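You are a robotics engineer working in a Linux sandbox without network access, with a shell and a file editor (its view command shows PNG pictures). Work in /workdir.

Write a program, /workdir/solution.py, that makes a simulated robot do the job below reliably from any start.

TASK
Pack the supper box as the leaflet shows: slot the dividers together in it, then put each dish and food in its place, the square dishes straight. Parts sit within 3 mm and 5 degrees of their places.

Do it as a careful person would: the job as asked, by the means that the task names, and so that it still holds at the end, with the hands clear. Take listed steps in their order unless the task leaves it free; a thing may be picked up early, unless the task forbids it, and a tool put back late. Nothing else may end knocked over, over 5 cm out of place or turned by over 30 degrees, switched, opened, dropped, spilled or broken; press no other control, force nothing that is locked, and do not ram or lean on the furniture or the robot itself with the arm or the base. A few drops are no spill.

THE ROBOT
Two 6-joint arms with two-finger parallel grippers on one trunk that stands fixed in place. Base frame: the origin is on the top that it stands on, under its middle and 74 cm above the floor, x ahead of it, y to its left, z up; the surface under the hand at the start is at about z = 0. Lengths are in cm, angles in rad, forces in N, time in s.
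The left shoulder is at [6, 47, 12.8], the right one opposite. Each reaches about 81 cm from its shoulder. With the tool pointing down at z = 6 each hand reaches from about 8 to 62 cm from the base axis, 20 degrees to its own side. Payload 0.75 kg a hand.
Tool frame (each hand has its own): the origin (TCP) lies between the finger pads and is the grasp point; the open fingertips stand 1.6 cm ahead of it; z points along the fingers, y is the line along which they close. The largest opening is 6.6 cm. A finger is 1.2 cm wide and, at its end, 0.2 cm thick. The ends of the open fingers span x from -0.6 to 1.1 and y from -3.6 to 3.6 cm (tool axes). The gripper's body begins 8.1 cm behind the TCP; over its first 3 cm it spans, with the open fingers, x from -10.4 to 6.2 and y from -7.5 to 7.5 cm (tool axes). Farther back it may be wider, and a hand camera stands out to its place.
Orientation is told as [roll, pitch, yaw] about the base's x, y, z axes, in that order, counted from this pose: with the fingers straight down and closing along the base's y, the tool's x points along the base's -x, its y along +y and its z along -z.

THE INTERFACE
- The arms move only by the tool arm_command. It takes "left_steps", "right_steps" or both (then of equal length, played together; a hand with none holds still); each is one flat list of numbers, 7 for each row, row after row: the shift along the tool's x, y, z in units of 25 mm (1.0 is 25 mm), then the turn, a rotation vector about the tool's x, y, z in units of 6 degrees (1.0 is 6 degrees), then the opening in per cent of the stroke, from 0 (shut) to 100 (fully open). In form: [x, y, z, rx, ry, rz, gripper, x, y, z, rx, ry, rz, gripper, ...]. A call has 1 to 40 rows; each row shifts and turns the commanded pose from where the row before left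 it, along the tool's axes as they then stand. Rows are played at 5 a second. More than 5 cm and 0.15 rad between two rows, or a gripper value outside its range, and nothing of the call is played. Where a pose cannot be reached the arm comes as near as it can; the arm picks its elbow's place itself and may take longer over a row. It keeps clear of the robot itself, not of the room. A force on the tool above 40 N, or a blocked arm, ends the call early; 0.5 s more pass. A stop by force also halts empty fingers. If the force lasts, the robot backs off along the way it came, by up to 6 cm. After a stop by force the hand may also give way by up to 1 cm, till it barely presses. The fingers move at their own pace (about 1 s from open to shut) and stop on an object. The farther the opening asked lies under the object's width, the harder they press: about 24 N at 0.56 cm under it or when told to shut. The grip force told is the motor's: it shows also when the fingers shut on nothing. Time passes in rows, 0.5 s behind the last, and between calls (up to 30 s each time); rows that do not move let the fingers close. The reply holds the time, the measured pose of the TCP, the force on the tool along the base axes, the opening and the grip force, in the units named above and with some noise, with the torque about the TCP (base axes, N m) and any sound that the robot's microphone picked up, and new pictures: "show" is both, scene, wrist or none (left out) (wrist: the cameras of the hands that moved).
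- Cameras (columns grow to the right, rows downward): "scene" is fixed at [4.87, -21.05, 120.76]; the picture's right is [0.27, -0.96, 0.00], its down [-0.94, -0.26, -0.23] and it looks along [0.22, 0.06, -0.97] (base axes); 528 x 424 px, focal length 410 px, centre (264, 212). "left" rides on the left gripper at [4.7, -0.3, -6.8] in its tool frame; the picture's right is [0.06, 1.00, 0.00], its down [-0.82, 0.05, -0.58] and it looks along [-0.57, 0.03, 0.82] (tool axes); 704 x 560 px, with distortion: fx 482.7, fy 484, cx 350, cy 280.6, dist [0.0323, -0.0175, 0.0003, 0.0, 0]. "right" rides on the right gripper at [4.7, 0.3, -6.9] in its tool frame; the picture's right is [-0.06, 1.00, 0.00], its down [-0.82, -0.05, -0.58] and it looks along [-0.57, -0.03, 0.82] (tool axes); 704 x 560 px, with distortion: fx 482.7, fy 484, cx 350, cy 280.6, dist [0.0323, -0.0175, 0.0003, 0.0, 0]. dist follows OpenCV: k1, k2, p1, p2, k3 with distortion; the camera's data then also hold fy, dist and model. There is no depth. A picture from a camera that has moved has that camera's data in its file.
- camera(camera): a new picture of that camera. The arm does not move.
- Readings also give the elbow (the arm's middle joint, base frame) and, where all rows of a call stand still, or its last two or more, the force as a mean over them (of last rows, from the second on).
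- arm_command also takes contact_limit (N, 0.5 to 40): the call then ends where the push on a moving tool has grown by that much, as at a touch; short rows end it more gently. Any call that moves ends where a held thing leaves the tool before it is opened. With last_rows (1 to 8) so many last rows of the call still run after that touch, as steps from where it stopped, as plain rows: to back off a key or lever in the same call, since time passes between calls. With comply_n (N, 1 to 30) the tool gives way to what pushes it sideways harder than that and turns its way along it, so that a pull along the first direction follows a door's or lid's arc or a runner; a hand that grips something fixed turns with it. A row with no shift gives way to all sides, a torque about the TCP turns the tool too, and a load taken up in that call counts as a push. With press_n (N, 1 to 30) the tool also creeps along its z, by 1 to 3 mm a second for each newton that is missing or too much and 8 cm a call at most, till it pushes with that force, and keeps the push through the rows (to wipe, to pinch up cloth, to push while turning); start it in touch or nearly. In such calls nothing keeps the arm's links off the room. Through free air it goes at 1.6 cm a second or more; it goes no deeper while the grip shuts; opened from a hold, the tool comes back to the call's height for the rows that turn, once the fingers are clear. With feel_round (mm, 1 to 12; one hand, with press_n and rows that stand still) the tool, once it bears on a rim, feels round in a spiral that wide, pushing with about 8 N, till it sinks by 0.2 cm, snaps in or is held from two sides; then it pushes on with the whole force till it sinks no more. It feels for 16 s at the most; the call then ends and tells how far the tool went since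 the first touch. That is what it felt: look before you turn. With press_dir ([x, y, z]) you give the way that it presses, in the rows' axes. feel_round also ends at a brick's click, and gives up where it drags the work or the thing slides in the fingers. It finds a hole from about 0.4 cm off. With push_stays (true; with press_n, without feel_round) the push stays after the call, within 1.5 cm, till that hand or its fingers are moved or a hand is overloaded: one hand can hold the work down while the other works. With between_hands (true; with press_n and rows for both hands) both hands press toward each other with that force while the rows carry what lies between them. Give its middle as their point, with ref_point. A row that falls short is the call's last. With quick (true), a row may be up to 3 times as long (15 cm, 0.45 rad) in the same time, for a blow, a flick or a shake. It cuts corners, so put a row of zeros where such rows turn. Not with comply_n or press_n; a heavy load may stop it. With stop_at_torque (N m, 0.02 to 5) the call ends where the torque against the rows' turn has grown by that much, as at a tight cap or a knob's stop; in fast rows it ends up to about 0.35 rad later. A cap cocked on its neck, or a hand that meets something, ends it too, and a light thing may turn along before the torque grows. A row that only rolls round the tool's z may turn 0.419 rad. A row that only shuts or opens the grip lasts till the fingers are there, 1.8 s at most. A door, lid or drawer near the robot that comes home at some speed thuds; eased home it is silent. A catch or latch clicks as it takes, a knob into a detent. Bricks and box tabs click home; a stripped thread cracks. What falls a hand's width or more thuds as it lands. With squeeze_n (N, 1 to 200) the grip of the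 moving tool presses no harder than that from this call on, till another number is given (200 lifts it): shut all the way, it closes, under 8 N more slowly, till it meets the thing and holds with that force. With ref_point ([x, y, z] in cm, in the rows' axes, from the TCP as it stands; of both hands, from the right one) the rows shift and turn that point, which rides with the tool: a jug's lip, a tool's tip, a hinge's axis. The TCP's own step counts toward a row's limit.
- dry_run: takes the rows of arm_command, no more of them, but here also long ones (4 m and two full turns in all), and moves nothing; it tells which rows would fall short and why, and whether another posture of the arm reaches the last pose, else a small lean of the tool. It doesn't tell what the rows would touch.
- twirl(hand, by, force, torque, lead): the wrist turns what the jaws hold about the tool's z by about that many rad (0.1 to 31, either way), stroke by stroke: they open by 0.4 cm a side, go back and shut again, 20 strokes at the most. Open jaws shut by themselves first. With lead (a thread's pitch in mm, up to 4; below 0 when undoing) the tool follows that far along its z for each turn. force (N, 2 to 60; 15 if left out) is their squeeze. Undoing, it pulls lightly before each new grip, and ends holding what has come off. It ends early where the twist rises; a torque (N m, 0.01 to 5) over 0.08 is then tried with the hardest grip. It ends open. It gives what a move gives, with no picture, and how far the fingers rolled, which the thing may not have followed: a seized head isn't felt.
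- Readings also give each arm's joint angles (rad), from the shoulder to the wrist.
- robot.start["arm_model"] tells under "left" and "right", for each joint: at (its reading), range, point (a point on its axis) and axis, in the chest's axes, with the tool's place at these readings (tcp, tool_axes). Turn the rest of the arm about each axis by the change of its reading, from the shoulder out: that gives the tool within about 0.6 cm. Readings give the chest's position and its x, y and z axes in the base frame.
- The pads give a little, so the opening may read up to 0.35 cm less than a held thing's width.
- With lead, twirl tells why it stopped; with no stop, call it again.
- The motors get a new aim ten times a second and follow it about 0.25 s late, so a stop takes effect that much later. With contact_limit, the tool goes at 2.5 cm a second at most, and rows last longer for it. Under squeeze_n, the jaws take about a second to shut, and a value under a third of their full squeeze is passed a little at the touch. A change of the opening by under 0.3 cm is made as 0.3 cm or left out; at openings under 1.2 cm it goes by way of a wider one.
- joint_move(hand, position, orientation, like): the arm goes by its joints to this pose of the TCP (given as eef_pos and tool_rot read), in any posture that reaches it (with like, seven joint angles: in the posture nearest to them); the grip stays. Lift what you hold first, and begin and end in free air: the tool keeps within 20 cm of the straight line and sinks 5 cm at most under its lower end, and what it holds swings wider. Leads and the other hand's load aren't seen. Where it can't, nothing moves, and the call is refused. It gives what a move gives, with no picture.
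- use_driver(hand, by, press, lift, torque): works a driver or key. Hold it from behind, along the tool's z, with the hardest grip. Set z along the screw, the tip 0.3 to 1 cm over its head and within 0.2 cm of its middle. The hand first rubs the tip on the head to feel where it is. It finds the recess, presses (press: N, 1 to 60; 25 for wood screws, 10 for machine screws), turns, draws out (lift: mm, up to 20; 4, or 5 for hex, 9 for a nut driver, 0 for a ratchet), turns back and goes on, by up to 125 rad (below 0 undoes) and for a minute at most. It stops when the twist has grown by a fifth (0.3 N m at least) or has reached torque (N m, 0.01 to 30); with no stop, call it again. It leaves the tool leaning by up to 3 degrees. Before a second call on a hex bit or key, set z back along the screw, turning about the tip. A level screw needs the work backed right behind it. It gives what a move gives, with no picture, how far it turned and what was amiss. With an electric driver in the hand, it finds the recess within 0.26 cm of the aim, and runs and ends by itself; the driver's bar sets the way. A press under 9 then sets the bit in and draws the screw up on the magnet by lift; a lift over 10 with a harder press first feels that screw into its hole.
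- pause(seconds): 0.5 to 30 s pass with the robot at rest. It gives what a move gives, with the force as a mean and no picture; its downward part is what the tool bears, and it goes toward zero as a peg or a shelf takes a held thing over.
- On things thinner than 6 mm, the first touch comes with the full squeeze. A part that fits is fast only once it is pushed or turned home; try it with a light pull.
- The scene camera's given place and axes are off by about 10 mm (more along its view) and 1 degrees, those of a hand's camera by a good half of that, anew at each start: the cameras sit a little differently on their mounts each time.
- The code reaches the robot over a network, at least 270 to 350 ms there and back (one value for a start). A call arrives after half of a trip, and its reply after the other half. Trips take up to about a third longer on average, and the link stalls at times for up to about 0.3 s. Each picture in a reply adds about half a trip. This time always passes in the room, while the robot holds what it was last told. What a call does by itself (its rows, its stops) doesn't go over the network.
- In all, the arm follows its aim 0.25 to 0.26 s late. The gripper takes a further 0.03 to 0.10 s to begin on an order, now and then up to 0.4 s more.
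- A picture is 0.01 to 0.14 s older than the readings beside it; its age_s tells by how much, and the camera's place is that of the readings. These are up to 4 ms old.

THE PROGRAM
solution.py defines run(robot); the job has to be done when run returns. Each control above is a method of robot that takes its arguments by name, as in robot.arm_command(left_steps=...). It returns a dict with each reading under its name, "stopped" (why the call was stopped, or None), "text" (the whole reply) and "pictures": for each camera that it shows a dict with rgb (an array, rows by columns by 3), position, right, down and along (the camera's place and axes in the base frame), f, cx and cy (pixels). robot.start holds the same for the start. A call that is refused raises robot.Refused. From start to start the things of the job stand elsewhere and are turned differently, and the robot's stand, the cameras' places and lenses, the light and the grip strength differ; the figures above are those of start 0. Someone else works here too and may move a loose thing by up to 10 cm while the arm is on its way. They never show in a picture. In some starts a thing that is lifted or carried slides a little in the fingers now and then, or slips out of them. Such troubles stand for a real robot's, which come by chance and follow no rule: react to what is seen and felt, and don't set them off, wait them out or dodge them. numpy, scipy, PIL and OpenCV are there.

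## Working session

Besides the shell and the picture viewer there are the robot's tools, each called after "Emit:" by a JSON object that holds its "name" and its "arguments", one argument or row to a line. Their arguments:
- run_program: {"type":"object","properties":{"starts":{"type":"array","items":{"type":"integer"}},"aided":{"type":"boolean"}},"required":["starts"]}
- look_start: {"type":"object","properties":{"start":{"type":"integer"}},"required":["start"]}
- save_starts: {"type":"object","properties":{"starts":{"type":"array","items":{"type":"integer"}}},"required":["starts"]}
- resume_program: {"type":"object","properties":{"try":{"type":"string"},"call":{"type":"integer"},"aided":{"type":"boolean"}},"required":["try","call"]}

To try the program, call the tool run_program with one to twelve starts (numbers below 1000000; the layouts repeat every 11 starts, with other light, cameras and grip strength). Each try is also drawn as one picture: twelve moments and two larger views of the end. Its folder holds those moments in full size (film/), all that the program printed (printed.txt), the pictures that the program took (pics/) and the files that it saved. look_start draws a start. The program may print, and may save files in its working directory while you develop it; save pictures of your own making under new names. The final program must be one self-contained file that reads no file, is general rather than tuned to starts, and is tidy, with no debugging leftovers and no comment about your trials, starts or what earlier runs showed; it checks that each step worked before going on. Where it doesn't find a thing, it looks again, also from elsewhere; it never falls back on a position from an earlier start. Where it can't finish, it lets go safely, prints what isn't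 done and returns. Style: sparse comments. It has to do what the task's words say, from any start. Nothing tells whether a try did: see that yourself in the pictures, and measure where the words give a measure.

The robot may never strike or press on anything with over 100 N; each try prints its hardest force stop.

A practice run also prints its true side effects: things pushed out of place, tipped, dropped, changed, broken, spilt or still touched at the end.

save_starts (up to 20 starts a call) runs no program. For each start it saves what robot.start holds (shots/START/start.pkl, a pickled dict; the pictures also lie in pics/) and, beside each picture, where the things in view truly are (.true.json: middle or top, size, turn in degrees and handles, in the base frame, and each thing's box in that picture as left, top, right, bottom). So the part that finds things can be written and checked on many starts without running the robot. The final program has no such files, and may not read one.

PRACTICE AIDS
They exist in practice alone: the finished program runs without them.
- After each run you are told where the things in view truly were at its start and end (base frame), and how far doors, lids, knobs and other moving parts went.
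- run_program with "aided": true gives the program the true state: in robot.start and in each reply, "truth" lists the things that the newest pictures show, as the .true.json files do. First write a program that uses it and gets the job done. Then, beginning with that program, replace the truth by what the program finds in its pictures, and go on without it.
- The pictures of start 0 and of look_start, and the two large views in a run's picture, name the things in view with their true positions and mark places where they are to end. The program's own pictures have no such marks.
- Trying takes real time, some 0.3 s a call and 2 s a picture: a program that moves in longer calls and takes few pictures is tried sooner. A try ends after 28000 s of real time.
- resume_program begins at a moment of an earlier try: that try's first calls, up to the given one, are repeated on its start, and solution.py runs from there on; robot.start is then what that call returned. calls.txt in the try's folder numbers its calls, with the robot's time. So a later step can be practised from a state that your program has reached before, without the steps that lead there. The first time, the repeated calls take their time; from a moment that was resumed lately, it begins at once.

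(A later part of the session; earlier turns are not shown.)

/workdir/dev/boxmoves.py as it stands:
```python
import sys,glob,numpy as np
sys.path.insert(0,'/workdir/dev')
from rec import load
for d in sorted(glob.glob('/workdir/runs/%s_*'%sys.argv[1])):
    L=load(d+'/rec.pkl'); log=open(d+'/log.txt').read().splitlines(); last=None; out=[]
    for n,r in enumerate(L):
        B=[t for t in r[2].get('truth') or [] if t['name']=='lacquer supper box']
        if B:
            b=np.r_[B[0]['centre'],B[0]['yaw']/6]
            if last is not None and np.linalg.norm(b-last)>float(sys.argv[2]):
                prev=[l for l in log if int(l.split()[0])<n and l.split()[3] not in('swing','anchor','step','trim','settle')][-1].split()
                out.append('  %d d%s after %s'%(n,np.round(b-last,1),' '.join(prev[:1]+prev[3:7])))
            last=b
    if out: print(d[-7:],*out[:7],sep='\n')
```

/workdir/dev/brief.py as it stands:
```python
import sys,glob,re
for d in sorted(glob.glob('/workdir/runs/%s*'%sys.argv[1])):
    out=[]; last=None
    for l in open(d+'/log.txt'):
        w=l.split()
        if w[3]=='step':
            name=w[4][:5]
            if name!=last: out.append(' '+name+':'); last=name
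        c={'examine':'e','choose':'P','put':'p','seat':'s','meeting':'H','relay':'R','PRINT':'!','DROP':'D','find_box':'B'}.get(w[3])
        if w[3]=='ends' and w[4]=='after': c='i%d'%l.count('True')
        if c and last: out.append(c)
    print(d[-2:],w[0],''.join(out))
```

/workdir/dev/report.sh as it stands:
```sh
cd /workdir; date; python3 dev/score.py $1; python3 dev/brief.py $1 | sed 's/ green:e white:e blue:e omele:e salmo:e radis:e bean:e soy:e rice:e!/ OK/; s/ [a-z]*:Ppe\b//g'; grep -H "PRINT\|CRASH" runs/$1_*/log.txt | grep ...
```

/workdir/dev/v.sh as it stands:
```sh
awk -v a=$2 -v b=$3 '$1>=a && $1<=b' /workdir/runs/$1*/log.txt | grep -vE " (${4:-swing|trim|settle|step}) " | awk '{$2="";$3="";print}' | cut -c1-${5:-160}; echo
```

Emit:
{"name": "run_program", "arguments": {
  "starts": [96,97,98,99,100,101,102,103,104,105,106],
  "aided": true
}}

```text
start 96: the program ran to its end; ended at 1298 s after 555 calls; force stops 0; side effects: none; picture: runs/057_start96/film.png
truly, at the start (base frame, cm): lacquer supper box middle [23.1, 7.2, 2.2], turned -7.0 degrees; long divider middle [51.1, 29.6, 2.4], turned -89.0 degrees; short divider middle [42.2, 29.5, 2.4], turned -89.0 degrees; short divider middle [46.7, 29.5, 2.4], turned -89.0 degrees; little blue bowl middle [30.1, 25.1, 1.3], turned 2.0 degrees; square white dish middle [15.8, 30.5, 0.9], turned -146.0 degrees; square green dish middle [23.6, 40.2, 0.9], turned -71.0 degrees; simmered radish round middle [45.3, -29.5, 1.6], turned 108.0 degrees; grilled salmon piece middle [49.0, -6.1, 1.2], turned -166.0 degrees; rolled omelette slice middle [20.4, -15.7, 1.2], turned -51.0 degrees; moulded rice cake middle [39.8, -17.9, 3.1], turned 25.0 degrees; lidded soy pot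 middle [38.7, -28.6, 3.7], turned 100.0 degrees; pink bean sweet middle [20.0, -36.3, 1.6], turned -29.0 degrees; food board middle [32.4, -26.0, 0.6], turned -90.0 degrees; divider rack middle [46.7, 29.5, 0.8], turned -89.0 degrees; leaflet middle [66.0, 7.0, 13.3], turned -90.0 degrees
truly, at the end (base frame, cm): lacquer supper box middle [23.1, 7.1, 2.2], turned -7.0 degrees; long divider middle [23.0, 7.1, 2.4], turned 173.0 degrees; short divider middle [27.6, 6.6, 2.4], turned 83.0 degrees; short divider middle [18.5, 7.7, 2.4], turned 83.0 degrees; little blue bowl middle [14.5, 12.9, 1.9], turned 71.0 degrees; square white dish middle [23.7, 11.8, 1.5], turned -97.0 degrees; square green dish middle [32.8, 10.7, 1.5], turned -6.0 degrees; simmered radish round middle [45.3, -29.5, 1.6], turned 108.0 degrees; grilled salmon piece middle [49.0, -6.1, 1.2], turned -166.0 degrees; rolled omelette slice middle [23.4, 3.7, 2.5], turned 80.0 degrees; moulded rice cake middle [39.8, -17.9, 3.1], turned 25.0 degrees; lidded soy pot middle [38.7, -28.6, 3.7], turned 100.0 degrees; pink bean sweet middle [20.0, -36.3, 1.6], turned -29.0 degrees; food board middle [32.4, -26.0, 0.6], turned -90.0 degrees; divider rack middle [46.7, 29.5, 0.8], turned -89.0 degrees; rice vinegar bottle middle [68.9, -45.0, 10.0], turned -99.0 degrees

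start 97: the program ran to its end; ended at 3188 s after 1089 calls; force stops 0; side effects: none; picture: runs/057_start97/film.png
truly, at the start (base frame, cm): lacquer supper box middle [38.1, 1.9, 2.2], turned -177.0 degrees; long divider middle [53.2, 34.9, 2.4], turned -86.0 degrees; short divider middle [44.3, 34.3, 2.4], turned -86.0 degrees; short divider middle [48.8, 34.6, 2.4], turned -86.0 degrees; little blue bowl middle [28.6, 18.1, 1.3], turned -42.0 degrees; square white dish middle [22.9, 30.3, 0.9], turned -29.0 degrees; square green dish middle [25.0, 46.6, 0.9], turned -127.0 degrees; simmered radish round middle [23.9, -37.1, 1.6], turned -108.0 degrees; grilled salmon piece middle [49.9, -16.1, 1.2], turned -88.0 degrees; rolled omelette slice middle [33.9, -19.6, 2.1], turned 43.0 degrees; moulded rice cake middle [42.9, -25.1, 3.1], turned 123.0 degrees; lidded soy pot middle [52.4, -29.3, 2.5], turned -108.0 degrees; food board middle [37.4, -33.1, 0.6], turned -91.0 degrees; divider rack middle [48.8, 34.6, 0.8], turned -86.0 degrees; leaflet middle [68.2, 0.2, 13.3], turned -94.0 degrees
truly, at the end (base frame, cm): lacquer supper box middle [38.0, 2.0, 2.2], turned -177.0 degrees; long divider middle [38.0, 2.0, 2.4], turned 3.0 degrees; short divider middle [42.6, 2.2, 2.4], turned 93.0 degrees; short divider middle [33.5, 1.7, 2.4], turned -87.0 degrees; little blue bowl middle [28.6, 18.1, 1.3], turned -42.0 degrees; square white dish middle [22.9, 30.3, 0.9], turned -29.0 degrees; square green dish middle [45.6, 10.0, 3.2], turned 93.0 degrees; simmered radish round middle [23.9, -37.1, 1.6], turned -108.0 degrees; grilled salmon piece middle [49.9, -16.1, 1.2], turned -88.0 degrees; rolled omelette slice middle [33.9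, -19.6, 2.1], turned 43.0 degrees; moulded rice cake middle [42.9, -25.1, 3.1], turned 123.0 degrees; lidded soy pot middle [52.4, -29.3, 2.5], turned -108.0 degrees; pink bean sweet middle [31.2, -45.0, 2.8], turned -31.0 degrees; food board middle [37.4, -33.1, 0.6], turned -91.0 degrees; divider rack middle [49.0, 34.6, 0.8], turned -87.0 degrees

start 98: the program ran to its end; ended at 2152 s after 889 calls; force stops 0; side effects: none; picture: runs/057_start98/film.png
truly, at the start (base frame, cm): lacquer supper box middle [31.5, -14.6, 2.2], turned -32.0 degrees; long divider middle [43.3, 16.6, 2.4], turned -105.0 degrees; short divider middle [34.6, 18.9, 2.4], turned -105.0 degrees; short divider middle [38.9, 17.8, 2.4], turned -105.0 degrees; little blue bowl middle [20.8, 6.9, 1.3], turned 92.0 degrees; square white dish middle [14.1, 25.8, 0.9], turned 133.0 degrees; square green dish middle [61.6, 13.2, 0.9], turned 110.0 degrees; simmered radish round middle [53.8, -39.3, 1.6], turned 3.0 degrees; grilled salmon piece middle [53.1, -19.1, 1.2], turned 175.0 degrees; rolled omelette slice middle [24.3, -34.1, 1.2], turned 177.0 degrees; moulded rice cake middle [29.8, -49.8, 3.1], turned -72.0 degrees; lidded soy pot middle [37.6, -45.6, 3.7], turned -126.0 degrees; pink bean sweet middle [23.8, -41.0, 1.6], turned -24.0 degrees; divider rack middle [38.9, 17.8, 0.8], turned -105.0 degrees; food board middle [38.0, -47.0, 0.6], turned -90.0 degrees; leaflet middle [67.9, -17.6, 13.3], turned -87.0 degrees
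truly, at the end (base frame, cm): lacquer supper box middle [31.4, -14.6, 2.2], turned -33.0 degrees; long divider middle [31.4, -14.6, 2.4], turned -33.0 degrees; short divider middle [27.6, -12.1, 2.4], turned -123.0 degrees; short divider middle [35.3, -17.0, 2.4], turned 57.0 degrees; little blue bowl middle [36.6, -23.4, 1.9], turned 126.0 degrees; square white dish middle [28.8, -18.4, 1.5], turned -123.0 degrees; square green dish middle [21.1, -13.5, 1.5], turned 147.0 degrees; simmered radish round middle [36.7, -23.4, 2.7], turned -131.0 degrees; grilled salmon piece middle [28.9, -18.6, 2.3], turned -34.0 degrees; rolled omelette slice middle [21.2, -13.5, 2.3], turned -33.0 degrees; moulded rice cake middle [41.6, -15.7, 2.5], turned 4.0 degrees; lidded soy pot middle [33.9, -10.7, 3.1], turned -119.0 degrees; pink bean sweet middle [26.1, -5.6, 2.2], turned -36.0 degrees; food board middle [38.0, -47.0, 0.6], turned -90.0 degrees; divider rack middle [39.0, 17.7, 0.8], turned -105.0 degrees

start 99: the program ran to its end; ended at 2300 s after 1042 calls; force stops 1, the hardest at 41 N; side effects: none; picture: runs/057_start99/film.png
truly, at the start (base frame, cm): lacquer supper box middle [37.7, -15.2, 2.2], turned -67.0 degrees; long divider middle [43.4, 18.2, 2.4], turned -99.0 degrees; short divider middle [34.5, 19.6, 2.4], turned -99.0 degrees; short divider middle [38.9, 18.9, 2.4], turned -99.0 degrees; little blue bowl middle [11.2, 3.5, 1.3], turned -157.0 degrees; square white dish middle [3.3, 16.6, 0.9], turned 41.0 degrees; square green dish middle [17.5, 17.6, 0.9], turned -172.0 degrees; simmered radish round middle [49.9, -35.9, 1.6], turned -104.0 degrees; grilled salmon piece middle [47.9, -42.1, 1.2], turned 10.0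 degrees; rolled omelette slice middle [29.3, -63.6, 1.2], turned 0.0 degrees; moulded rice cake middle [20.5, -58.0, 1.9], turned 84.0 degrees; lidded soy pot middle [35.1, -45.0, 3.7], turned 158.0 degrees; pink bean sweet middle [42.5, -61.2, 1.6], turned -164.0 degrees; food board middle [32.4, -46.0, 0.6], turned -90.0 degrees; pickled plums jar middle [68.9, 44.0, 4.3], turned -78.0 degrees; divider rack middle [38.9, 18.9, 0.8], turned -99.0 degrees
truly, at the end (base frame, cm): lacquer supper box middle [37.7, -15.1, 2.2], turned -67.0 degrees; long divider middle [37.7, -15.1, 2.4], turned -67.0 degrees; short divider middle [35.9, -10.9, 2.4], turned -157.0 degrees; short divider middle [39.5, -19.3, 2.4], turned 23.0 degrees; little blue bowl middle [37.0, -25.4, 1.9], turned -131.0 degrees; square white dish middle [33.5, -16.9, 1.5], turned 23.0 degrees; square green dish middle [29.8, -8.4, 1.5], turned -157.0 degrees; simmered radish round middle [36.9, -25.4, 2.7], turned -131.0 degrees; grilled salmon piece middle [33.4, -17.1, 2.3], turned 114.0 degrees; rolled omelette slice middle [29.8, -8.4, 2.3], turned -68.0 degrees; moulded rice cake middle [45.6, -21.7, 2.5], turned 146.0 degrees; lidded soy pot middle [41.9, -13.2, 3.1], turned -69.0 degrees; pink bean sweet middle [38.4, -4.8, 2.2], turned -151.0 degrees; food board middle [32.4, -46.0, 0.6], turned -90.0 degrees; divider rack middle [39.2, 18.9, 0.8], turned -98.0 degrees

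start 100: the program ran to its end; ended at 1993 s after 853 calls; force stops 0; side effects: none; picture: runs/057_start100/film.png
truly, at the start (base frame, cm): lacquer supper box middle [41.9, 1.3, 2.2], turned 91.0 degrees; long divider middle [49.5, 31.8, 2.4], turned -110.0 degrees; short divider middle [41.0, 34.8, 2.4], turned -110.0 degrees; short divider middle [45.3, 33.3, 2.4], turned -110.0 degrees; little blue bowl middle [24.5, 20.1, 1.3], turned 7.0 degrees; square white dish middle [11.6, 18.5, 0.9], turned 17.0 degrees; square green dish middle [19.0, 37.7, 0.9], turned -124.0 degrees; simmered radish round middle [41.7, -46.1, 1.6], turned 33.0 degrees; grilled salmon piece middle [26.3, -26.1, 1.2], turned 135.0 degrees; rolled omelette slice middle [49.4, -29.5, 1.2], turned -7.0 degrees; moulded rice cake middle [25.2, -42.6, 1.9], turned -141.0 degrees; lidded soy pot middle [33.3, -21.4, 3.7], turned 54.0 degrees; pink bean sweet middle [24.8, -34.1, 1.6], turned 8.0 degrees; food board middle [37.4, -31.0, 0.6], turned -90.0 degrees; divider rack middle [45.3, 33.3, 0.8], turned -110.0 degrees; leaflet middle [67.0, 5.3, 13.3], turned -91.0 degrees
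truly, at the end (base frame, cm): lacquer supper box middle [41.9, 1.3, 2.2], turned 91.0 degrees; long divider middle [41.9, 1.3, 2.4], turned -89.0 degrees; short divider middle [41.9, 5.9, 2.4], turned -179.0 degrees; short divider middle [42.0, -3.2, 2.4], turned 1.0 degrees; little blue bowl middle [37.4, -7.9, 1.9], turned -11.0 degrees; square white dish middle [37.3, 1.2, 1.5], turned 1.0 degrees; square green dish middle [37.1, 10.4, 1.5], turned -179.0 degrees; simmered radish round middle [37.5, -7.9, 2.7], turned -162.0 degrees; grilled salmon piece middle [37.3, 1.1, 2.3], turned -88.0 degrees; rolled omelette slice middle [37.1, 10.6, 2.3], turned 90.0 degrees; moulded rice cake middle [46.8, -7.7, 2.5], turned 124.0 degrees; lidded soy pot middle [46.6, 1.4, 3.1], turned -173.0 degrees; pink bean sweet middle [46.6, 10.7, 2.2], turned 123.0 degrees; food board middle [37.4, -31.0, 0.6], turned -90.0 degrees; divider rack middle [45.4, 33.3, 0.8], turned -110.0 degrees

start 101: the program ran to its end; ended at 2395 s after 1059 calls; force stops 0; side effects: none; picture: runs/057_start101/film.png
truly, at the start (base frame, cm): lacquer supper box middle [26.3, -14.7, 2.2], turned 177.0 degrees; long divider middle [47.5, 14.8, 2.4], turned -109.0 degrees; short divider middle [39.0, 17.7, 2.4], turned -109.0 degrees; short divider middle [43.3, 16.3, 2.4], turned -109.0 degrees; little blue bowl middle [12.6, 27.1, 1.3], turned -144.0 degrees; square white dish middle [28.1, 7.2, 0.9], turned 108.0 degrees; square green dish middle [12.4, 6.3, 0.9], turned 88.0 degrees; simmered radish round middle [20.9, -49.3, 1.6], turned -160.0 degrees; grilled salmon piece middle [49.4, -37.3, 1.2], turned 175.0 degrees; rolled omelette slice middle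 [45.2, -27.6, 1.2], turned -174.0 degrees; moulded rice cake middle [44.9, -55.5, 1.9], turned -159.0 degrees; lidded soy pot middle [25.8, -60.6, 1.9], turned 0.0 degrees; pink bean sweet middle [15.8, -36.0, 1.6], turned -152.0 degrees; food board middle [33.2, -44.8, 0.6], turned -91.0 degrees; pickled plums jar middle [68.9, 44.0, 4.3], turned -78.0 degrees; rice seasoning jar middle [67.7, 35.0, 4.8], turned -96.0 degrees
truly, at the end (base frame, cm): lacquer supper box middle [26.3, -14.7, 2.2], turned 177.0 degrees; long divider middle [26.3, -14.7, 2.4], turned 177.0 degrees; short divider middle [30.8, -15.0, 2.4], turned -93.0 degrees; short divider middle [21.8, -14.5, 2.4], turned -93.0 degrees; little blue bowl middle [17.4, -9.6, 1.9], turned -26.0 degrees; square white dish middle [26.6, -10.1, 1.5], turned 87.0 degrees; square green dish middle [35.8, -10.7, 1.5], turned -4.0 degrees; simmered radish round middle [17.4, -9.5, 2.7], turned 41.0 degrees; grilled salmon piece middle [26.6, -10.1, 2.3], turned 176.0 degrees; rolled omelette slice middle [35.7, -10.6, 2.3], turned 177.0 degrees; moulded rice cake middle [16.8, -18.9, 2.5], turned 127.0 degrees; lidded soy pot middle [26.0, -19.4, 3.1], turned -126.0 degrees; pink bean sweet middle [35.4, -19.8, 2.1], turned 82.0 degrees; food board middle [33.2, -44.8, 0.6], turned -91.0 degrees; divider rack middle [43.2, 16.3, 0.8], turned -109.0 degrees

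start 102: the program ran to its end; ended at 3603 s after 1289 calls; force stops 0; side effects: none; picture: runs/057_start102/film.png
truly, at the start (base frame, cm): lacquer supper box middle [26.9, -14.2, 2.2], turned 161.0 degrees; long divider middle [52.1, 16.0, 2.4], turned -96.0 degrees; short divider middle [43.2, 17.0, 2.4], turned -96.0 degrees; short divider middle [47.6, 16.5, 2.4], turned -96.0 degrees; little blue bowl middle [50.7, -5.7, 1.3], turned -124.0 degrees; square white dish middle [14.9, 10.7, 0.9], turned 180.0 degrees; square green dish middle [21.4, 32.7, 0.9], turned -134.0 degrees; simmered radish round middle [58.8, -54.8, 1.7], turned -72.0 degrees; grilled salmon piece middle [36.2, -46.2, 2.4], turned -37.0 degrees; rolled omelette slice middle [47.4, -63.1, 1.2], turned 33.0 degrees; moulded rice cake middle [24.6, -35.6, 1.9], turned 7.0 degrees; lidded soy pot middle [52.6, -33.9, 1.9], turned -73.0 degrees; pink bean sweet middle [48.5, -50.8, 2.8], turned 169.0 degrees; food board middle [43.5, -49.1, 0.6], turned -71.0 degrees; divider rack middle [47.6, 16.5, 0.8], turned -96.0 degrees; leaflet middle [69.0, -4.5, 13.3], turned -95.0 degrees
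truly, at the end (base frame, cm): lacquer supper box middle [26.8, -13.9, 2.2], turned 161.0 degrees; long divider middle [26.8, -13.9, 2.4], turned -19.0 degrees; short divider middle [22.5, -12.4, 2.4], turned -109.0 degrees; short divider middle [31.1, -15.4, 2.4], turned -109.0 degrees; little blue bowl middle [17.8, 6.6, 1.3], turned -128.0 degrees; square white dish middle [25.3, -18.3, 1.5], turned 161.0 degrees; square green dish middle [16.6, -15.3, 1.5], turned -19.0 degrees; simmered radish round middle [58.8, -54.8, 1.7], turned -72.0 degrees; grilled salmon piece middle [36.2, -46.2, 2.4], turned -37.0 degrees; rolled omelette slice middle [47.4, -63.1, 1.2], turned 33.0 degrees; moulded rice cake middle [24.6, -35.6, 1.9], turned 7.0 degrees; lidded soy pot middle [52.6, -33.9, 1.9], turned -73.0 degrees; pink bean sweet middle [48.5, -50.8, 2.8], turned 169.0 degrees; food board middle [43.5, -49.1, 0.6], turned -71.0 degrees; divider rack middle [47.7, 16.4, 0.8], turned -97.0 degrees

start 103: the program ran to its end; ended at 1939 s after 806 calls; force stops 0; side effects: none; picture: runs/057_start103/film.png
truly, at the start (base frame, cm): lacquer supper box middle [27.1, -10.3, 2.2], turned 160.0 degrees; long divider middle [47.2, 20.6, 2.4], turned -92.0 degrees; short divider middle [38.2, 21.0, 2.4], turned -92.0 degrees; short divider middle [42.7, 20.8, 2.4], turned -92.0 degrees; little blue bowl middle [25.8, 11.0, 1.3], turned 110.0 degrees; square white dish middle [31.2, 27.2, 0.9], turned 177.0 degrees; square green dish middle [14.3, 31.2, 0.9], turned 169.0 degrees; simmered radish round middle [16.0, -37.5, 1.6], turned -15.0 degrees; grilled salmon piece middle [36.8, -41.4, 2.4], turned -146.0 degrees; rolled omelette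 slice middle [35.3, -58.1, 1.2], turned -173.0 degrees; moulded rice cake middle [42.7, -50.0, 2.6], turned -168.0 degrees; lidded soy pot middle [44.9, -36.1, 2.5], turned 78.0 degrees; pink bean sweet middle [18.4, -29.4, 1.6], turned 50.0 degrees; food board middle [32.4, -41.0, 0.6], turned -90.0 degrees; divider rack middle [42.7, 20.8, 0.8], turned -92.0 degrees; leaflet middle [60.7, -11.7, 13.3], turned -86.0 degrees
truly, at the end (base frame, cm): lacquer supper box middle [27.0, -10.3, 2.2], turned 160.0 degrees; long divider middle [27.0, -10.3, 2.4], turned -20.0 degrees; short divider middle [22.7, -8.8, 2.4], turned 70.0 degrees; short divider middle [31.2, -11.9, 2.4], turned -110.0 degrees; little blue bowl middle [34.1, -17.7, 1.9], turned 87.0 degrees; square white dish middle [25.5, -14.6, 1.5], turned 160.0 degrees; square green dish middle [16.8, -11.4, 1.5], turned -110.0 degrees; simmered radish round middle [34.1, -17.7, 2.7], turned 157.0 degrees; grilled salmon piece middle [25.4, -14.7, 2.3], turned 160.0 degrees; rolled omelette slice middle [16.8, -11.6, 2.3], turned 160.0 degrees; moulded rice cake middle [37.3, -9.0, 2.5], turned 35.0 degrees; lidded soy pot middle [28.5, -5.8, 3.1], turned 103.0 degrees; pink bean sweet middle [19.9, -2.7, 2.2], turned -143.0 degrees; food board middle [32.4, -41.0, 0.6], turned -90.0 degrees; divider rack middle [43.0, 20.8, 0.8], turned -93.0 degrees; rice seasoning jar middle [67.7, 40.0, 4.8], turned -96.0 degrees

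start 104: the program ran to its end; ended at 1402 s after 626 calls; force stops 1, the hardest at 42 N; side effects: sb egg is still touched; picture: runs/057_start104/film.png
truly, at the start (base frame, cm): lacquer supper box middle [30.0, -14.3, 2.2], turned -84.0 degrees; long divider middle [37.5, 15.8, 2.4], turned -107.0 degrees; short divider middle [28.9, 18.4, 2.4], turned -107.0 degrees; short divider middle [33.2, 17.1, 2.4], turned -107.0 degrees; little blue bowl middle [8.8, 6.1, 1.3], turned -67.0 degrees; square white dish middle [55.8, 8.6, 0.9], turned 78.0 degrees; square green dish middle [16.2, 19.7, 0.9], turned 14.0 degrees; simmered radish round middle [29.7, -62.3, 1.6], turned -46.0 degrees; grilled salmon piece middle [46.3, -20.6, 1.2], turned -51.0 degrees; rolled omelette slice middle [18.2, -33.1, 1.2], turned 30.0 degrees; moulded rice cake middle [45.9, -27.7, 1.9], turned 77.0 degrees; lidded soy pot middle [45.3, -36.4, 2.5], turned 134.0 degrees; pink bean sweet middle [18.7, -41.4, 1.6], turned -163.0 degrees; food board middle [32.4, -46.0, 0.6], turned -90.0 degrees; leaflet middle [63.4, -20.8, 13.3], turned -95.0 degrees; pickled plums jar middle [68.9, 44.0, 4.3], turned -78.0 degrees
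truly, at the end (base frame, cm): lacquer supper box middle [30.0, -14.2, 2.2], turned -84.0 degrees; long divider middle [30.0, -14.2, 2.4], turned -84.0 degrees; short divider middle [29.5, -9.7, 2.4], turned -173.0 degrees; short divider middle [30.5, -18.7, 2.4], turned -173.0 degrees; little blue bowl middle [26.5, -23.9, 1.9], turned 3.0 degrees; square white dish middle [25.3, -14.7, 1.5], turned 97.0 degrees; square green dish middle [24.3, -5.6, 1.5], turned -84.0 degrees; simmered radish round middle [29.7, -62.3, 1.6], turned -46.0 degrees; grilled salmon piece middle [46.3, -20.6, 1.2], turned -51.0 degrees; rolled omelette slice middle [13.8, -13.0, 9.5], turned -89.0 degrees; moulded rice cake middle [45.9, -27.7, 1.9], turned 77.0 degrees; lidded soy pot middle [45.3, -36.4, 2.5], turned 134.0 degrees; pink bean sweet middle [18.7, -41.4, 1.6], turned -163.0 degrees; divider rack middle [33.2, 17.1, 0.8], turned -107.0 degrees; food board middle [32.4, -46.0, 0.6], turned -90.0 degrees

start 105: the program ran to its end; ended at 1621 s after 697 calls; force stops 0; side effects: none; picture: runs/057_start105/film.png
truly, at the start (base frame, cm): lacquer supper box middle [35.4, -6.4, 2.2], turned -82.0 degrees; long divider middle [52.1, 21.4, 2.4], turned -80.0 degrees; short divider middle [43.3, 19.8, 2.4], turned -80.0 degrees; short divider middle [47.7, 20.6, 2.4], turned -80.0 degrees; little blue bowl middle [44.4, 36.0, 1.3], turned 21.0 degrees; square white dish middle [19.6, 14.8, 0.9], turned -82.0 degrees; square green dish middle [19.6, 33.4, 0.9], turned 29.0 degrees; simmered radish round middle [40.1, -56.7, 1.6], turned 143.0 degrees; grilled salmon piece middle [55.6, -14.4, 1.2], turned -62.0 degrees; rolled omelette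 slice middle [42.9, -30.6, 2.4], turned 16.0 degrees; moulded rice cake middle [21.5, -28.3, 1.9], turned 13.0 degrees; lidded soy pot middle [24.8, -51.3, 2.5], turned 36.0 degrees; pink bean sweet middle [50.0, -28.9, 1.6], turned 44.0 degrees; divider rack middle [47.7, 20.6, 0.8], turned -80.0 degrees; food board middle [37.4, -41.0, 0.6], turned -90.0 degrees; leaflet middle [70.2, -14.3, 13.3], turned -89.0 degrees
truly, at the end (base frame, cm): lacquer supper box middle [35.3, -6.3, 2.2], turned -82.0 degrees; long divider middle [35.3, -6.3, 2.4], turned -82.0 degrees; short divider middle [34.7, -1.8, 2.4], turned 8.0 degrees; short divider middle [35.9, -10.8, 2.4], turned -172.0 degrees; little blue bowl middle [32.0, -16.2, 1.9], turned -8.0 degrees; square white dish middle [30.7, -6.9, 1.5], turned -172.0 degrees; square green dish middle [29.4, 2.2, 1.5], turned -172.0 degrees; simmered radish round middle [40.1, -56.7, 1.6], turned 143.0 degrees; grilled salmon piece middle [32.1, -7.0, 3.3], turned 16.0 degrees; rolled omelette slice middle [29.5, 2.2, 2.3], turned 99.0 degrees; moulded rice cake middle [21.5, -28.3, 1.9], turned 13.0 degrees; lidded soy pot middle [24.8, -51.3, 2.5], turned 36.0 degrees; pink bean sweet middle [50.0, -28.9, 1.6], turned 44.0 degrees; food board middle [37.4, -41.0, 0.6], turned -90.0 degrees; divider rack middle [47.8, 20.6, 0.8], turned -80.0 degrees

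start 106: the program ran to its end; ended at 1983 s after 832 calls; force stops 0; side effects: none; picture: runs/057_start106/film.png
truly, at the start (base frame, cm): lacquer supper box middle [27.9, -10.2, 2.2], turned 74.0 degrees; long divider middle [50.3, 25.3, 2.4], turned -87.0 degrees; short divider middle [41.3, 24.8, 2.4], turned -87.0 degrees; short divider middle [45.8, 25.0, 2.4], turned -87.0 degrees; little blue bowl middle [50.1, -12.8, 1.3], turned -24.0 degrees; square white dish middle [67.9, 17.5, 0.9], turned 19.0 degrees; square green dish middle [14.1, 22.5, 0.9], turned 81.0 degrees; simmered radish round middle [26.1, -32.9, 1.6], turned -70.0 degrees; grilled salmon piece middle [54.5, -28.5, 1.2], turned 172.0 degrees; rolled omelette slice middle [33.8, -52.1, 2.4], turned 4.0 degrees; moulded rice cake middle [25.0, -51.9, 1.9], turned 127.0 degrees; pink bean sweet middle [49.1, -36.5, 1.6], turned 12.0 degrees; food board middle [37.4, -41.0, 0.6], turned -90.0 degrees; divider rack middle [45.8, 25.0, 0.8], turned -87.0 degrees; leaflet middle [68.1, -11.1, 13.3], turned -89.0 degrees
truly, at the end (base frame, cm): lacquer supper box middle [27.9, -10.0, 2.2], turned 74.0 degrees; long divider middle [27.9, -10.0, 2.4], turned -106.0 degrees; short divider middle [29.1, -5.6, 2.4], turned -16.0 degrees; short divider middle [26.6, -14.4, 2.4], turned -16.0 degrees; little blue bowl middle [21.0, -17.5, 1.9], turned -150.0 degrees; square white dish middle [23.4, -8.7, 1.5], turned 74.0 degrees; square green dish middle [26.0, 0.2, 1.5], turned 75.0 degrees; simmered radish round middle [20.9, -17.5, 2.7], turned 63.0 degrees; grilled salmon piece middle [23.4, -8.7, 2.3], turned -106.0 degrees; rolled omelette slice middle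 [25.9, 0.3, 2.3], turned -106.0 degrees; moulded rice cake middle [29.9, -20.1, 2.5], turned -28.0 degrees; lidded soy pot middle [32.4, -11.2, 3.1], turned 108.0 degrees; pink bean sweet middle [35.0, -2.3, 2.2], turned -13.0 degrees; food board middle [37.4, -41.0, 0.6], turned -90.0 degrees; divider rack middle [45.9, 25.0, 0.8], turned -87.0 degrees
```

```bash
cd /workdir; sh dev/report.sh 057 2>&1 | grep -v ": dropped" | awk '!s[substr($0,1,3) substr($0,18)]++' | cut -c1-230
```

```text
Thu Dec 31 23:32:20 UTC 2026
tart100  2  5  8 18 13 12 24  5 15 | yaw  0  0 -1  1 | dz 0.1 tilt 0 0 0 0 0 0 0 0 0
tart101 18  7  5  7  7  9 16  8  8 | yaw -1  0  0 -1 | dz 0.0 tilt 0 0 0 0 0 0 168 0 0
tart102  1  1 3225 5687 2996 4170 5288 3442 2622 | yaw  0  0 -38 -18 | dz 1.2 tilt 0 0 180 0 0 90 0 90 0
tart103 13 11 12  8  3 12 10 16 10 | yaw  0  0  0  0 | dz 0.1 tilt 0 0 0 0 0 180 0 0 0
tart104 13  8 18 1298 2174 3861 3976 2507 1139 | yaw  0  1 -5 33 | dz 7.2 tilt 0 0 0 174 0 0 0 0 0
tart105  4  5 14  9 141 4145 3430 4808 2389 | yaw  0  0  1  8 | dz 1.1 tilt 0 0 0 0 88 0 0 0 0
tart106  8  4 12 19  4  6 17  9  7 | yaw  1  0  0  0 | dz 0.1 tilt 0 0 0 0 0 0 0 0 0
start96 11  9  7 1166 3097 5233 3943 3504 3405 | yaw  1  0 -3 21 | dz 1.1 tilt 0 0 0 90 0 0 0 0 0
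start97 317 2793 1194 2974 2578 4351 4581 3018 2597 | yaw  0 -32 40 -1 | dz 1.7 tilt 67 0 0 25 0 0 0 0 0
start98  5 12 11  5 11 16 15  3  5 | yaw  0  0  0 -1 | dz 0.1 tilt 0 0 0 0 0 0 0 0 0
start99  5  8  2  5 18 12  2 12  6 | yaw  0  0 -1  1 | dz 0.1 tilt 0 0 0 0 180 0 0 0 0
00 852  long:ePi2e short:ePi2eseePi2ese green:PD!ePpe blue:PRD!ePpe radis:PD!ePpe bean:PRD!ePRpePpePpe soy:PpePpe OK
01 1058  long:ePHi2e short:ePi2eseePi2ese green:PD!ePpe white:PRD!ePpe bean:PD!eePpeePpeePpeeP!pe soy:PD!eePpe green:e white:e blue:e omele:e salmo:e radis:e bean:ePpe soy:e rice:e green:e white:e blue:e omele:e salmo:e radis:e be
02 1288  long:ePi2e short:ePi2eseePi2ese green:PRD!ePRpePpe white:PRD!ePRpePpe blue:PD!eeee!eeeeeeeeeee!e!ee!eeeeee!ee!e!ee!eee!eeeeeeeeeeeee!ee!eeePRH!RHRp!
03 805  long:ePi1i2e short:ePi2eseePi2ese green:PRD!ePRpePpe white:PRpePpe blue:PD!ePpe omele:PD!ePpe radis:PD!eeP!eePpe OK
04 626  long:ePi2e short:ePi2eseePi2ese white:PRpePpe blue:PD!ePpe omele:PD!eePR!R!R!R!R!R!R!R!R!R!R!R!R!R!R!R!R!R!R!R!R!
05 696  long:ePi2e short:ePHi2eseePi2ese green:PD!ePpePpe white:PRD!ePRpePpe blue:PRD!ePpe omele:PpePpe salmo:PRD!eeeeP!eP!eP!eP!eP!eP!eP!eP!eP!eP!eP!eP!eP!!
06 831  long:ePi2e short:ePi2eseePi2ese white:PRpePpe omele:PD!eePRpePpe radis:PD!eePpe soy:PD!eePpe rice:PD!ePpe green:e white:e blue:e omele:e salmo:e radis:e bean:ePpe soy:e rice:e OK
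96 554  long:ePi2e short:ePi2eseePi2ese green:PD!ePpe blue:PD!eeeeeP!eP!eePRHpePpe omele:PD!eeP!eP!eP!eP!eP!eP!eP!eP!eP!eP!eP!eP!eP!e!
97 1088  long:ePi2e short:ePi2eseePi2ese green:PD!ee!eeeee!ee!eee!eee!eeee!eP!ee!eee!eee!ee!ee!eeee!ee!ee!eee!ee!eee!ee!
98 888  long:ePi2ese short:ePHi2eseePi2ese green:PRpePpe white:PRpeP!eePpe blue:PD!eeeeePpe salmo:PD!ePRpePpe radis:PD!eeeeeePpe bean:PD!ePpePpe OK
99 1041  long:ePi2ese short:ePHi2eseePi2ese green:PRpePpePpe white:PRpePpe omele:PD!ePpe salmo:PD!eePpe soy:PD!eeP!ePRHRpeP!eePpe rice:PD!ePpe OK
101/log.txt:640    Packing the bean sweet: the right arm was stopped (stopped in row 1 (right hand): the held thing left the tool; the c
101/log.txt:1040    Packing the bean sweet: the right arm was stopped (stopped in row 2 (right hand): the held thing left the tool; the 
101/log.txt:1058    Giving up: the bean sweet is not in its place. Not in place: bean sweet
102/log.txt:591    Packing the blue bowl: the blue bowl was not found.
102/log.txt:1012    Packing the blue bowl: the blue bowl was not found.
102/log.txt:1252    Packing the blue bowl: the blue bowl was not where it had been.
102/log.txt:1288    Giving up: the blue bowl is not in its place. Not in place: blue bowl, omelette, salmon, radish, bean sweet, soy pot
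103/log.txt:657    Packing the radish: the radish was not where it had been.
104/log.txt:605    Packing the omelette: the right arm was stopped (stopped in row 4 (right hand): the force on the tool passed its limi
104/log.txt:607    Packing the omelette: the omelette cannot be handed over.
105/log.txt:647    Packing the salmon: the salmon is out of reach.
105/log.txt:696    Giving up: the salmon is not in its place. Not in place: salmon, radish, bean sweet, soy pot, rice cake
96/log.txt:383    Packing the blue bowl: the blue bowl was not where it had been.
96/log.txt:502    Packing the omelette: the omelette is out of reach.
96/log.txt:554    Giving up: the omelette is not in its place. Not in place: omelette, salmon, radish, bean sweet, soy pot, rice cake
97/log.txt:336    Packing the green dish: the green dish was not found.
97/log.txt:602    Packing the green dish: the green dish is out of reach.
97/log.txt:1015    Packing the green dish: the green dish was not found.
97/log.txt:1088    Giving up: the green dish is not in its place. Not in place: green dish, white dish, blue bowl, omelette, salmon, rad
98/log.txt:456    Packing the white dish: the white dish was not where it had been.
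99/log.txt:854    Packing the soy pot: the right arm was stopped (stopped in row 5 (right hand): the force on the tool passed its limit 
99/log.txt:919    Packing the soy pot: the right arm was stopped (stopped in row 13 (right hand): the held thing left the tool; the comm
```

```bash
cd /workdir; X="swing|trim|settle|step|anchor|vantage|gripped"; sh dev/v.sh 057_start101 615 720 "$X" 150; sh dev/v.sh 057_start101 1005 1060 "$X" 150;  sh dev/v.sh 057_start104 570 609 "$X" 150
```

```text
615   examine bean sweet 0.80 <35.64 -19.40 2.92 y108.6 t10.3> TRUE d[-0.05 0.06 -0.82] y0.0 t168
619   examine bean sweet 0.84 <35.62 -19.32 2.89 y109.4 t10.4> TRUE d[-0.09 0.07 -0.79] y0.0 t168
619   miss bean sweet [-0.1 -0.05 0.74] [-4.33 9.44 -7.28] 3
619   choose bean sweet inf 0.67 right 10.38 [-0. -0. -0.6] 4.80
625   take bean sweet 0.98 1.00 <35.62 -19.37 2.95 y109.2 t10.5> [-0.07 0.01 0.01 0. 0.01 -0.01] TRUE d[-0.09 0.08 -0.85] y0.0 t168
630   deliver bean sweet right 0.58 0.43
634   gauge bean sweet 0.66 <35.45 -19.61 9.13 y-77.2 t4.6> [-0.04 -0.03 0.05] [-2.77 5.07 -0.24] TRUE d[ 0.06 -0.08 -0.73] y0.0 t179
640   PRINT Packing the bean sweet: the right arm was stopped (stopped in row 1 (right hand): the held thing left the tool; the commanded pose is now 
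642   deliver bean sweet right 1.15 0.27
646   gauge bean sweet 0.32 <34.74 -18.98 10.27 y-77.4 t2.9> [ 0.07 -0.04 -0.71] [ 0.9 0.47 -0.58] TRUE d[ 0.09 -0.09 -0.27] y0.0 t176
650   put [ 0.04 -0.05 -0.02 0. 0. 0. ]
657   examine bean sweet 0.91 <35.53 -19.31 2.49 y-84.3 t0.3> TRUE d[ 0.07 -0.07 -0.29] y0.0 t180
657   miss bean sweet [0. 0.01 0.34] [-0.02 -0.28 -6.47] 4
657   miss soy pot [ 2.07 -41.18 -1.19] [89.23 2.18 2.03] 0
657   choose soy pot inf 1.50 right 59.25 [-0. -0.15 -0.41] 3.75
662   take soy pot 0.86 0.15 <26.42 -60.16 1.97 y0.1 t90.3> [-0.04 0.1 0.1 0.02 0. -0. ] TRUE d[-0.22 0.07 -0.07] y0.0 t90
667   deliver soy pot right 0.13 0.66
668   DROP soy pot <24.19 -22.25 10.72 y-92.2 t2.4>
670   PRINT Packing the soy pot: dropped.
676   examine soy pot 0.55 <24.81 -19.04 2.35 y160.5 t88.8> TRUE d[-0.23 -0.02 0.15] y0.0 t90
680   examine soy pot 0.67 <25.26 -19.23 2.44 y161.8 t88.8> TRUE d[ 0.06 -0.06 0.06] y0.0 t90
680   miss soy pot [ 1.15 0.72 -0.62] [88.7 -3.54 2.8 ] 0
680   choose soy pot 8.65 4.99 right 38.94 [-0. -0.23 -0.34] 3.75
686   take soy pot 0.81 0.90 <25.06 -19.15 2.47 y161.4 t88.9> [ 0.09 0.1 0.03 0.01 -0.01 -0.01] TRUE d[ 0.05 -0.01 0.03] y0.0 t90
693   deliver soy pot right 1.04 0.35
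697   gauge soy pot 0.46 <26.38 -16.63 10.34 y87.5 t3.9> [-0.1 -0. -0.11] [ 4.79 -1.16 -0.15] TRUE d[-0.11 0.18 -0.04] y0.0 t2
701   put [-0.04 -0.13 0.16 -0.01 0. 0. ]
708   examine soy pot 0.75 <26.30 -18.89 3.09 y80.7 t0.3> TRUE d[-0.05 0.08 0.01] y0.0 t0
708   miss soy pot [-0.02 0.07 0.03] [-0.06 0.28 -6.42] 1
708   miss rice cake [ 29.9 -35.13 -0.48] [ 0.21 -0.43 -1.31] 0
708   choose rice cake inf 0.34 right 0.48 [-0. 0. -0.4] 5.25
713   take rice cake 0.61 1.00 <45.51 -54.84 1.98 y-5.3 t0.3> [ 0.03 0.02 -0.03 -0. 0.01 -0.03] TRUE d[-0.12 -0.03 -0.08] y0.0 t0
718   deliver rice cake right 0.48 0.47

1008   put [ 0.04 0.01 -0.2 0. 0. 0.01]
1015   examine bean sweet 0.92 <35.47 -19.38 2.66 y83.5 t0.2> TRUE d[-0.05 0.05 -0.46] y0.0 t180
1019   examine bean sweet 0.90 <35.42 -19.37 2.84 y68.3 t0.2> TRUE d[-0.08 0.03 -0.64] y0.0 t180
1019   miss bean sweet [-0.01 -0.01 0.69] [ 0.09 0.14 -3.78] 13
1019   choose bean sweet inf 0.76 right 0.17 [ 0. -0. -0.6] 4.80
1025   take bean sweet 0.89 1.00 <35.52 -19.42 2.93 y68.8 t0.3> [ 0.03 -0.07 0.03 0. -0. 0.01] TRUE d[-0.12 0.05 -0.73] y0.0 t180
1032   deliver bean sweet right 0.63 0.41
1036   gauge bean sweet 0.62 <35.42 -20.06 8.79 y163.2 t6.7> [-0.02 -0.01 0.02] [-3.84 -6. 1.08] TRUE d[ 0.08 0.07 -0.69] y0.0 t180
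1040   PRINT Packing the bean sweet: the right arm was stopped (stopped in row 2 (right hand): the held thing left the tool; the commanded pose is now
1042   deliver bean sweet right 1.54 0.19
1046   gauge bean sweet 0.78 <35.53 -19.99 9.96 y-153.0 t0.8> [ 0.05 0.05 -0.92] [-0.39 -0.86 -0.46] TRUE d[ 0.05 0.1 -0.56] y0.0 t168
1051   put [-0.13 -0.04 0.25 0. 0.02 0. ]
1058   examine bean sweet 0.84 <35.77 -19.40 2.51 y-149.8 t0.3> TRUE d[ 0.13 -0.07 -0.41] y0.0 t168
1058   PRINT Giving up: the bean sweet is not in its place. Not in place: bean sweet

571   deliver omelette right 0.40 0.52
572   DROP omelette <26.74 -13.24 8.46 y-74.9 t2.0>
574   PRINT Packing the omelette: dropped.
580   examine omelette 0.74 <24.85 -14.75 2.49 y108.5 t89.0> TRUE d[-0.07 0.07 0.01] y0.0 t90
584   examine omelette 0.83 <24.77 -14.75 2.55 y108.6 t88.9> TRUE d[-0.01 0.02 -0.05] y-0.2 t90
584   miss omelette [-9.23 0.66 0.22] [88.59 9.22 9.85] 0
584   choose omelette inf 10.86 right 38.92 [-0. -0.19 0.14] 3.80
591   take omelette 0.95 1.00 <24.79 -14.66 2.62 y108.9 t89.5> [ 0.06 0.11 0.18 0. 0. -0.01] TRUE d[-0.05 0.01 -0.12] y-0.4 t90
598   deliver omelette right 6.35 -0.10
598   relay 125 0.23
602   gauge omelette 0.96 <14.44 -14.88 8.56 y86.8 t7.8> [0.09 0.03 0.06] [ 7.1 -2.17 -3.58] TRUE d[-0.13 0.03 0.04] y-0.2 t179
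605   PRINT Packing the omelette: the right arm was stopped (stopped in row 4 (right hand): the force on the tool passed its limit at 42 N (the readin
607   deliver omelette right 7.92 -0.16
607   relay 98 inf
607   PRINT Packing the omelette: the omelette cannot be handed over.
608   deliver omelette right 7.92 -0.16
608   relay 103 inf
608   PRINT Packing the omelette: the omelette cannot be handed over.
609   deliver omelette right 7.92 -0.16
609   relay 102 inf
609   PRINT Packing the omelette: the omelette cannot be handed over.
```

```bash
cd /workdir; X="swing|trim|settle|step|anchor|vantage|gripped"; sh dev/v.sh 057_start105 615 656 "$X" 150; sh dev/v.sh 057_start96 480 510 "$X" 150;  sh dev/v.sh 057_start97 290 400 "$X" 150 | head -20;  sh dev/v.sh 057_start102 540 700 "$X" 150 | head -20; sh dev/v.sh 057_start102 1215 1290 "$X" 150
```

```text
617   take salmon 1.00 1.00 <55.14 -14.27 1.18 y118.7 t0.2> [-0.03 0.09 0.03 -0. 0. 0. ] TRUE d[-0.08 -0.05 0.02] y-0.6 t0
622   deliver salmon right 4.92 -0.04
622   relay 150 0.12
623   DROP salmon <31.99 -3.82 9.14 y-163.1 t6.1>
625   PRINT Packing the salmon: dropped.
631   examine salmon 0.52 <30.20 -5.44 1.13 y29.2 t0.3> TRUE d[ 0.58 -2.07 2.17] y-13.1 t88
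635   examine salmon 0.59 <31.68 -6.62 2.37 y29.0 t0.2> TRUE d[-0.01 -0.38 0.93] y-13.0 t88
639   examine salmon 0.40 <31.58 -6.82 3.28 y-123.4 t91.0> TRUE d[-0.04 0.1 0.02] y-40.5 t88
647   examine salmon 0.83 <31.64 -6.78 3.34 y16.9 t87.7> TRUE d[ 0.03 -0.07 -0.04] y-0.8 t88
647   miss salmon [-0.18 -1.35 1.07] [ 50.44 -74.98 -41.84] 0
647   choose salmon inf inf left 87.74 [0. 0. 0.05] 2.63
647   PRINT Packing the salmon: the salmon is out of reach.
651   examine salmon 0.67 <31.70 -6.90 3.34 y17.2 t87.5> TRUE d[ 0.02 -0.02 -0.04] y-1.1 t88
651   miss salmon [-0.23 -1.36 1.07] [ 50.62 -74.59 -41.95] 0
651   choose salmon inf inf left 87.51 [0. 0. 0.05] 2.63
651   PRINT Packing the salmon: the salmon is out of reach.
655   examine salmon 0.80 <31.66 -6.81 3.34 y16.5 t87.6> TRUE d[ 0.04 -0.08 -0.04] y-0.4 t88
655   miss salmon [-0.18 -1.33 1.07] [ 50.29 -74.94 -42.48] 0
655   choose salmon inf inf left 87.55 [0. 0. 0.05] 2.63
655   PRINT Packing the salmon: the salmon is out of reach.

484   take omelette 1.00 1.00 <20.64 -15.68 1.28 y129.0 t0.5> [ 0.07 0.07 0.03 0.01 0.01 -0. ] TRUE d[-0.15 -0.15 -0.08] y0.4 t0
489   deliver omelette left 0.91 0.34
490   DROP omelette <26.53 2.41 9.21 y168.8 t0.8>
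492   PRINT Packing the omelette: dropped.
498   examine omelette 0.77 <23.74 3.67 2.83 y156.3 t89.8> TRUE d[ 0.04 -0.04 -0.33] y-75.9 t90
502   examine omelette 0.82 <23.67 3.65 2.69 y60.6 t90.0> TRUE d[ 0.1 0.02 -0.19] y19.7 t90
502   miss omelette [8.51 8.09 0.36] [ 26.42 87.15 -26.59] 0
502   choose omelette inf inf left 89.98 [0. 0. 0.05] 2.80
502   PRINT Packing the omelette: the omelette is out of reach.
506   examine omelette 0.78 <23.66 3.64 2.64 y-131.6 t90.0> TRUE d[-0.08 -0.05 -0.14] y32.1 t90
506   miss omelette [8.49 8.09 0.31] [ 26.75 87.04 -26.28] 0
506   choose omelette inf inf left 89.99 [0. 0. 0.05] 2.80
506   PRINT Packing the omelette: the omelette is out of reach.
510   examine omelette 0.81 <23.66 3.67 2.62 y-176.8 t89.8> TRUE d[-0.04 -0.08 -0.12] y77.2 t90
510   miss omelette [8.51 8.07 0.29] [ 26.49 86.87 -26.26] 0
510   choose omelette inf inf left 89.77 [0. 0. 0.05] 2.80
510   PRINT Packing the omelette: the omelette is out of reach.

292   deliver green dish left 4.98 0.02
293   DROP green dish <47.42 10.36 10.16 y-78.4 t0.7>
295   PRINT Packing the green dish: dropped.
301   examine green dish 0.23 <43.84 9.49 2.09 y-2.8 t0.4> TRUE d[1.5 1.27 1.11] y6.5 t67
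309   examine green dish 0.22 <49.25 7.42 0.78 y89.8 t179.7> TRUE d[3.25 3.86 2.42] y4.0 t67
336   PRINT Packing the green dish: the green dish was not found.
351   examine green dish 0.41 <45.47 11.36 4.02 y3.6 t90.0> TRUE d[-0.12 -0.66 -0.82] y0.2 t67
355   examine green dish 0.47 <45.56 9.77 2.92 y-176.2 t91.8> TRUE d[ 0.1 -0.78 0.28] y-0.1 t67
359   examine green dish 0.22 <45.54 9.73 3.02 y-176.4 t92.5> TRUE d[ 0.02 -0.84 0.18] y0.0 t67
367   examine green dish 0.35 <45.62 11.10 2.86 y11.7 t89.7> TRUE d[-0.26 -0.5 0.34] y-8.0 t67
380   examine green dish 0.15 <44.19 -45.47 2.13 y88.2 t0.8> TRUE d[56.04 0.5 1.07] y5.5 t67
398   PRINT Packing the green dish: the green dish was not found.

541   PRINT Packing the blue bowl: dropped.
547   examine blue bowl 0.59 <29.72 -4.99 1.28 y11.4 t0.5> TRUE d[ 5.3 -3.46 4.32] y0.0 t6
551   examine blue bowl 0.35 <32.69 -5.99 2.57 y4.0 t0.4> TRUE d[ 2.88 -1.51 3.03] y0.0 t6
559   examine blue bowl 0.25 <37.05 -10.18 1.20 y-10.8 t0.0> TRUE d[-1.9 2.57 4.4 ] y0.0 t6
591   examine blue bowl 0.21 <34.27 -5.94 2.60 y3.6 t0.3> TRUE d[ 1.31 -1.44 3. ] y0.0 t6
591   PRINT Packing the blue bowl: the blue bowl was not found.
623   examine blue bowl 0.48 <42.09 -7.72 1.27 y-2.7 t0.7> TRUE d[-6.43 0.12 4.33] y0.0 t6
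627   examine blue bowl 0.65 <30.23 -1.37 2.52 y-2.3 t8.6> TRUE d[ 5.62 -5.75 3.08] y0.0 t6
631   examine blue bowl 0.28 <34.89 -6.83 2.41 y11.1 t0.1> TRUE d[ 0.63 -0.65 3.19] y0.0 t6
639   examine blue bowl 0.19 <38.48 -6.42 2.39 y-2.3 t0.6> TRUE d[-2.82 -1.04 3.21] y0.0 t6
653   examine blue bowl 0.60 <38.99 0.99 1.25 y0.1 t0.8> TRUE d[-3.38 -8.33 4.35] y0.0 t6
658   examine blue bowl 0.65 <35.30 -9.21 1.25 y-9.0 t0.2> TRUE d[0.03 1.89 4.35] y0.0 t6
663   examine blue bowl 0.35 <35.55 -9.23 1.32 y1.1 t0.3> TRUE d[0.11 1.89 4.28] y0.0 t6
671   examine blue bowl 0.55 <32.34 -5.06 2.46 y14.1 t0.1> TRUE d[ 2.63 -3.02 3.14] y0.0 t6
675   examine blue bowl 0.31 <35.84 -7.11 2.59 y18.4 t0.3> TRUE d[-0.28 -0.15 3.01] y0.0 t6
683   examine blue bowl 0.34 <31.67 -6.87 2.39 y-9.0 t0.4> TRUE d[3.98 0.16 3.21] y0.0 t6

1218   examine blue bowl 0.37 <28.71 -7.55 1.20 y5.8 t0.5> TRUE d[ 6.9 -0.5 4.4] y0.0 t6
1226   examine blue bowl 0.52 <35.82 -7.33 6.43 y13.2 t168.0> TRUE d[-0.19 0.02 -0.83] y0.0 t6
1226   miss blue bowl [-2.91 13.4 4.58] [161.34 46.94 -0.6 ] 0
1226   choose blue bowl 9.24 8.89 right 3.11 [ 0.03 -0.1 0.39] 5.10
1232   take blue bowl 0.66 1.00 <35.56 -7.17 6.83 y13.3 t168.2> [-0.2 -0.15 -0.36 0. 0.01 -0. ] TRUE d[ 0.08 -0.18 -1.23] y0.0 t6
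1240   deliver blue bowl right inf -1.00
1240   relay 0 inf
1240   meeting 5.41 3.72 [31.76 13.67 29.71] 92.09
1252   take blue bowl 0.29 0.42 <31.24 13.47 27.50 y146.5 t94.6> [ 0. 0.07 -0.05 0.09 0.27 -0.02] TRUE d[-0.28 -0.9 -0. ] y0.0 t72
1252   PRINT Packing the blue bowl: the blue bowl was not where it had been.
1253   deliver blue bowl right inf -1.00
1253   relay 0 inf
1253   meeting 5.11 2.97 [25.67 -4.52 21.96] 84.58
1266   take blue bowl 0.55 1.00 <25.61 -5.70 20.96 y-120.0 t89.0> [ 0.11 0.21 -0.45 -0.05 0.03 0. ] TRUE d[-0.33 -1.15 -0.06] y0.0 t76
1274   deliver blue bowl left inf -1.00
1274   relay 150 0.45
1279   gauge blue bowl 0.60 <17.52 6.12 8.87 y45.5 t4.3> [-0.25 0.03 0. ] [-2.79 -0.8 0.73] TRUE d[ 0.34 -0.15 1.23] y0.0 t161
1285   put [ 0.01 0.04 0.04 0. -0. 0. ]
1288   PRINT Giving up: the blue bowl is not in its place. Not in place: blue bowl, omelette, salmon, radish, bean sweet, soy pot, rice cake
```

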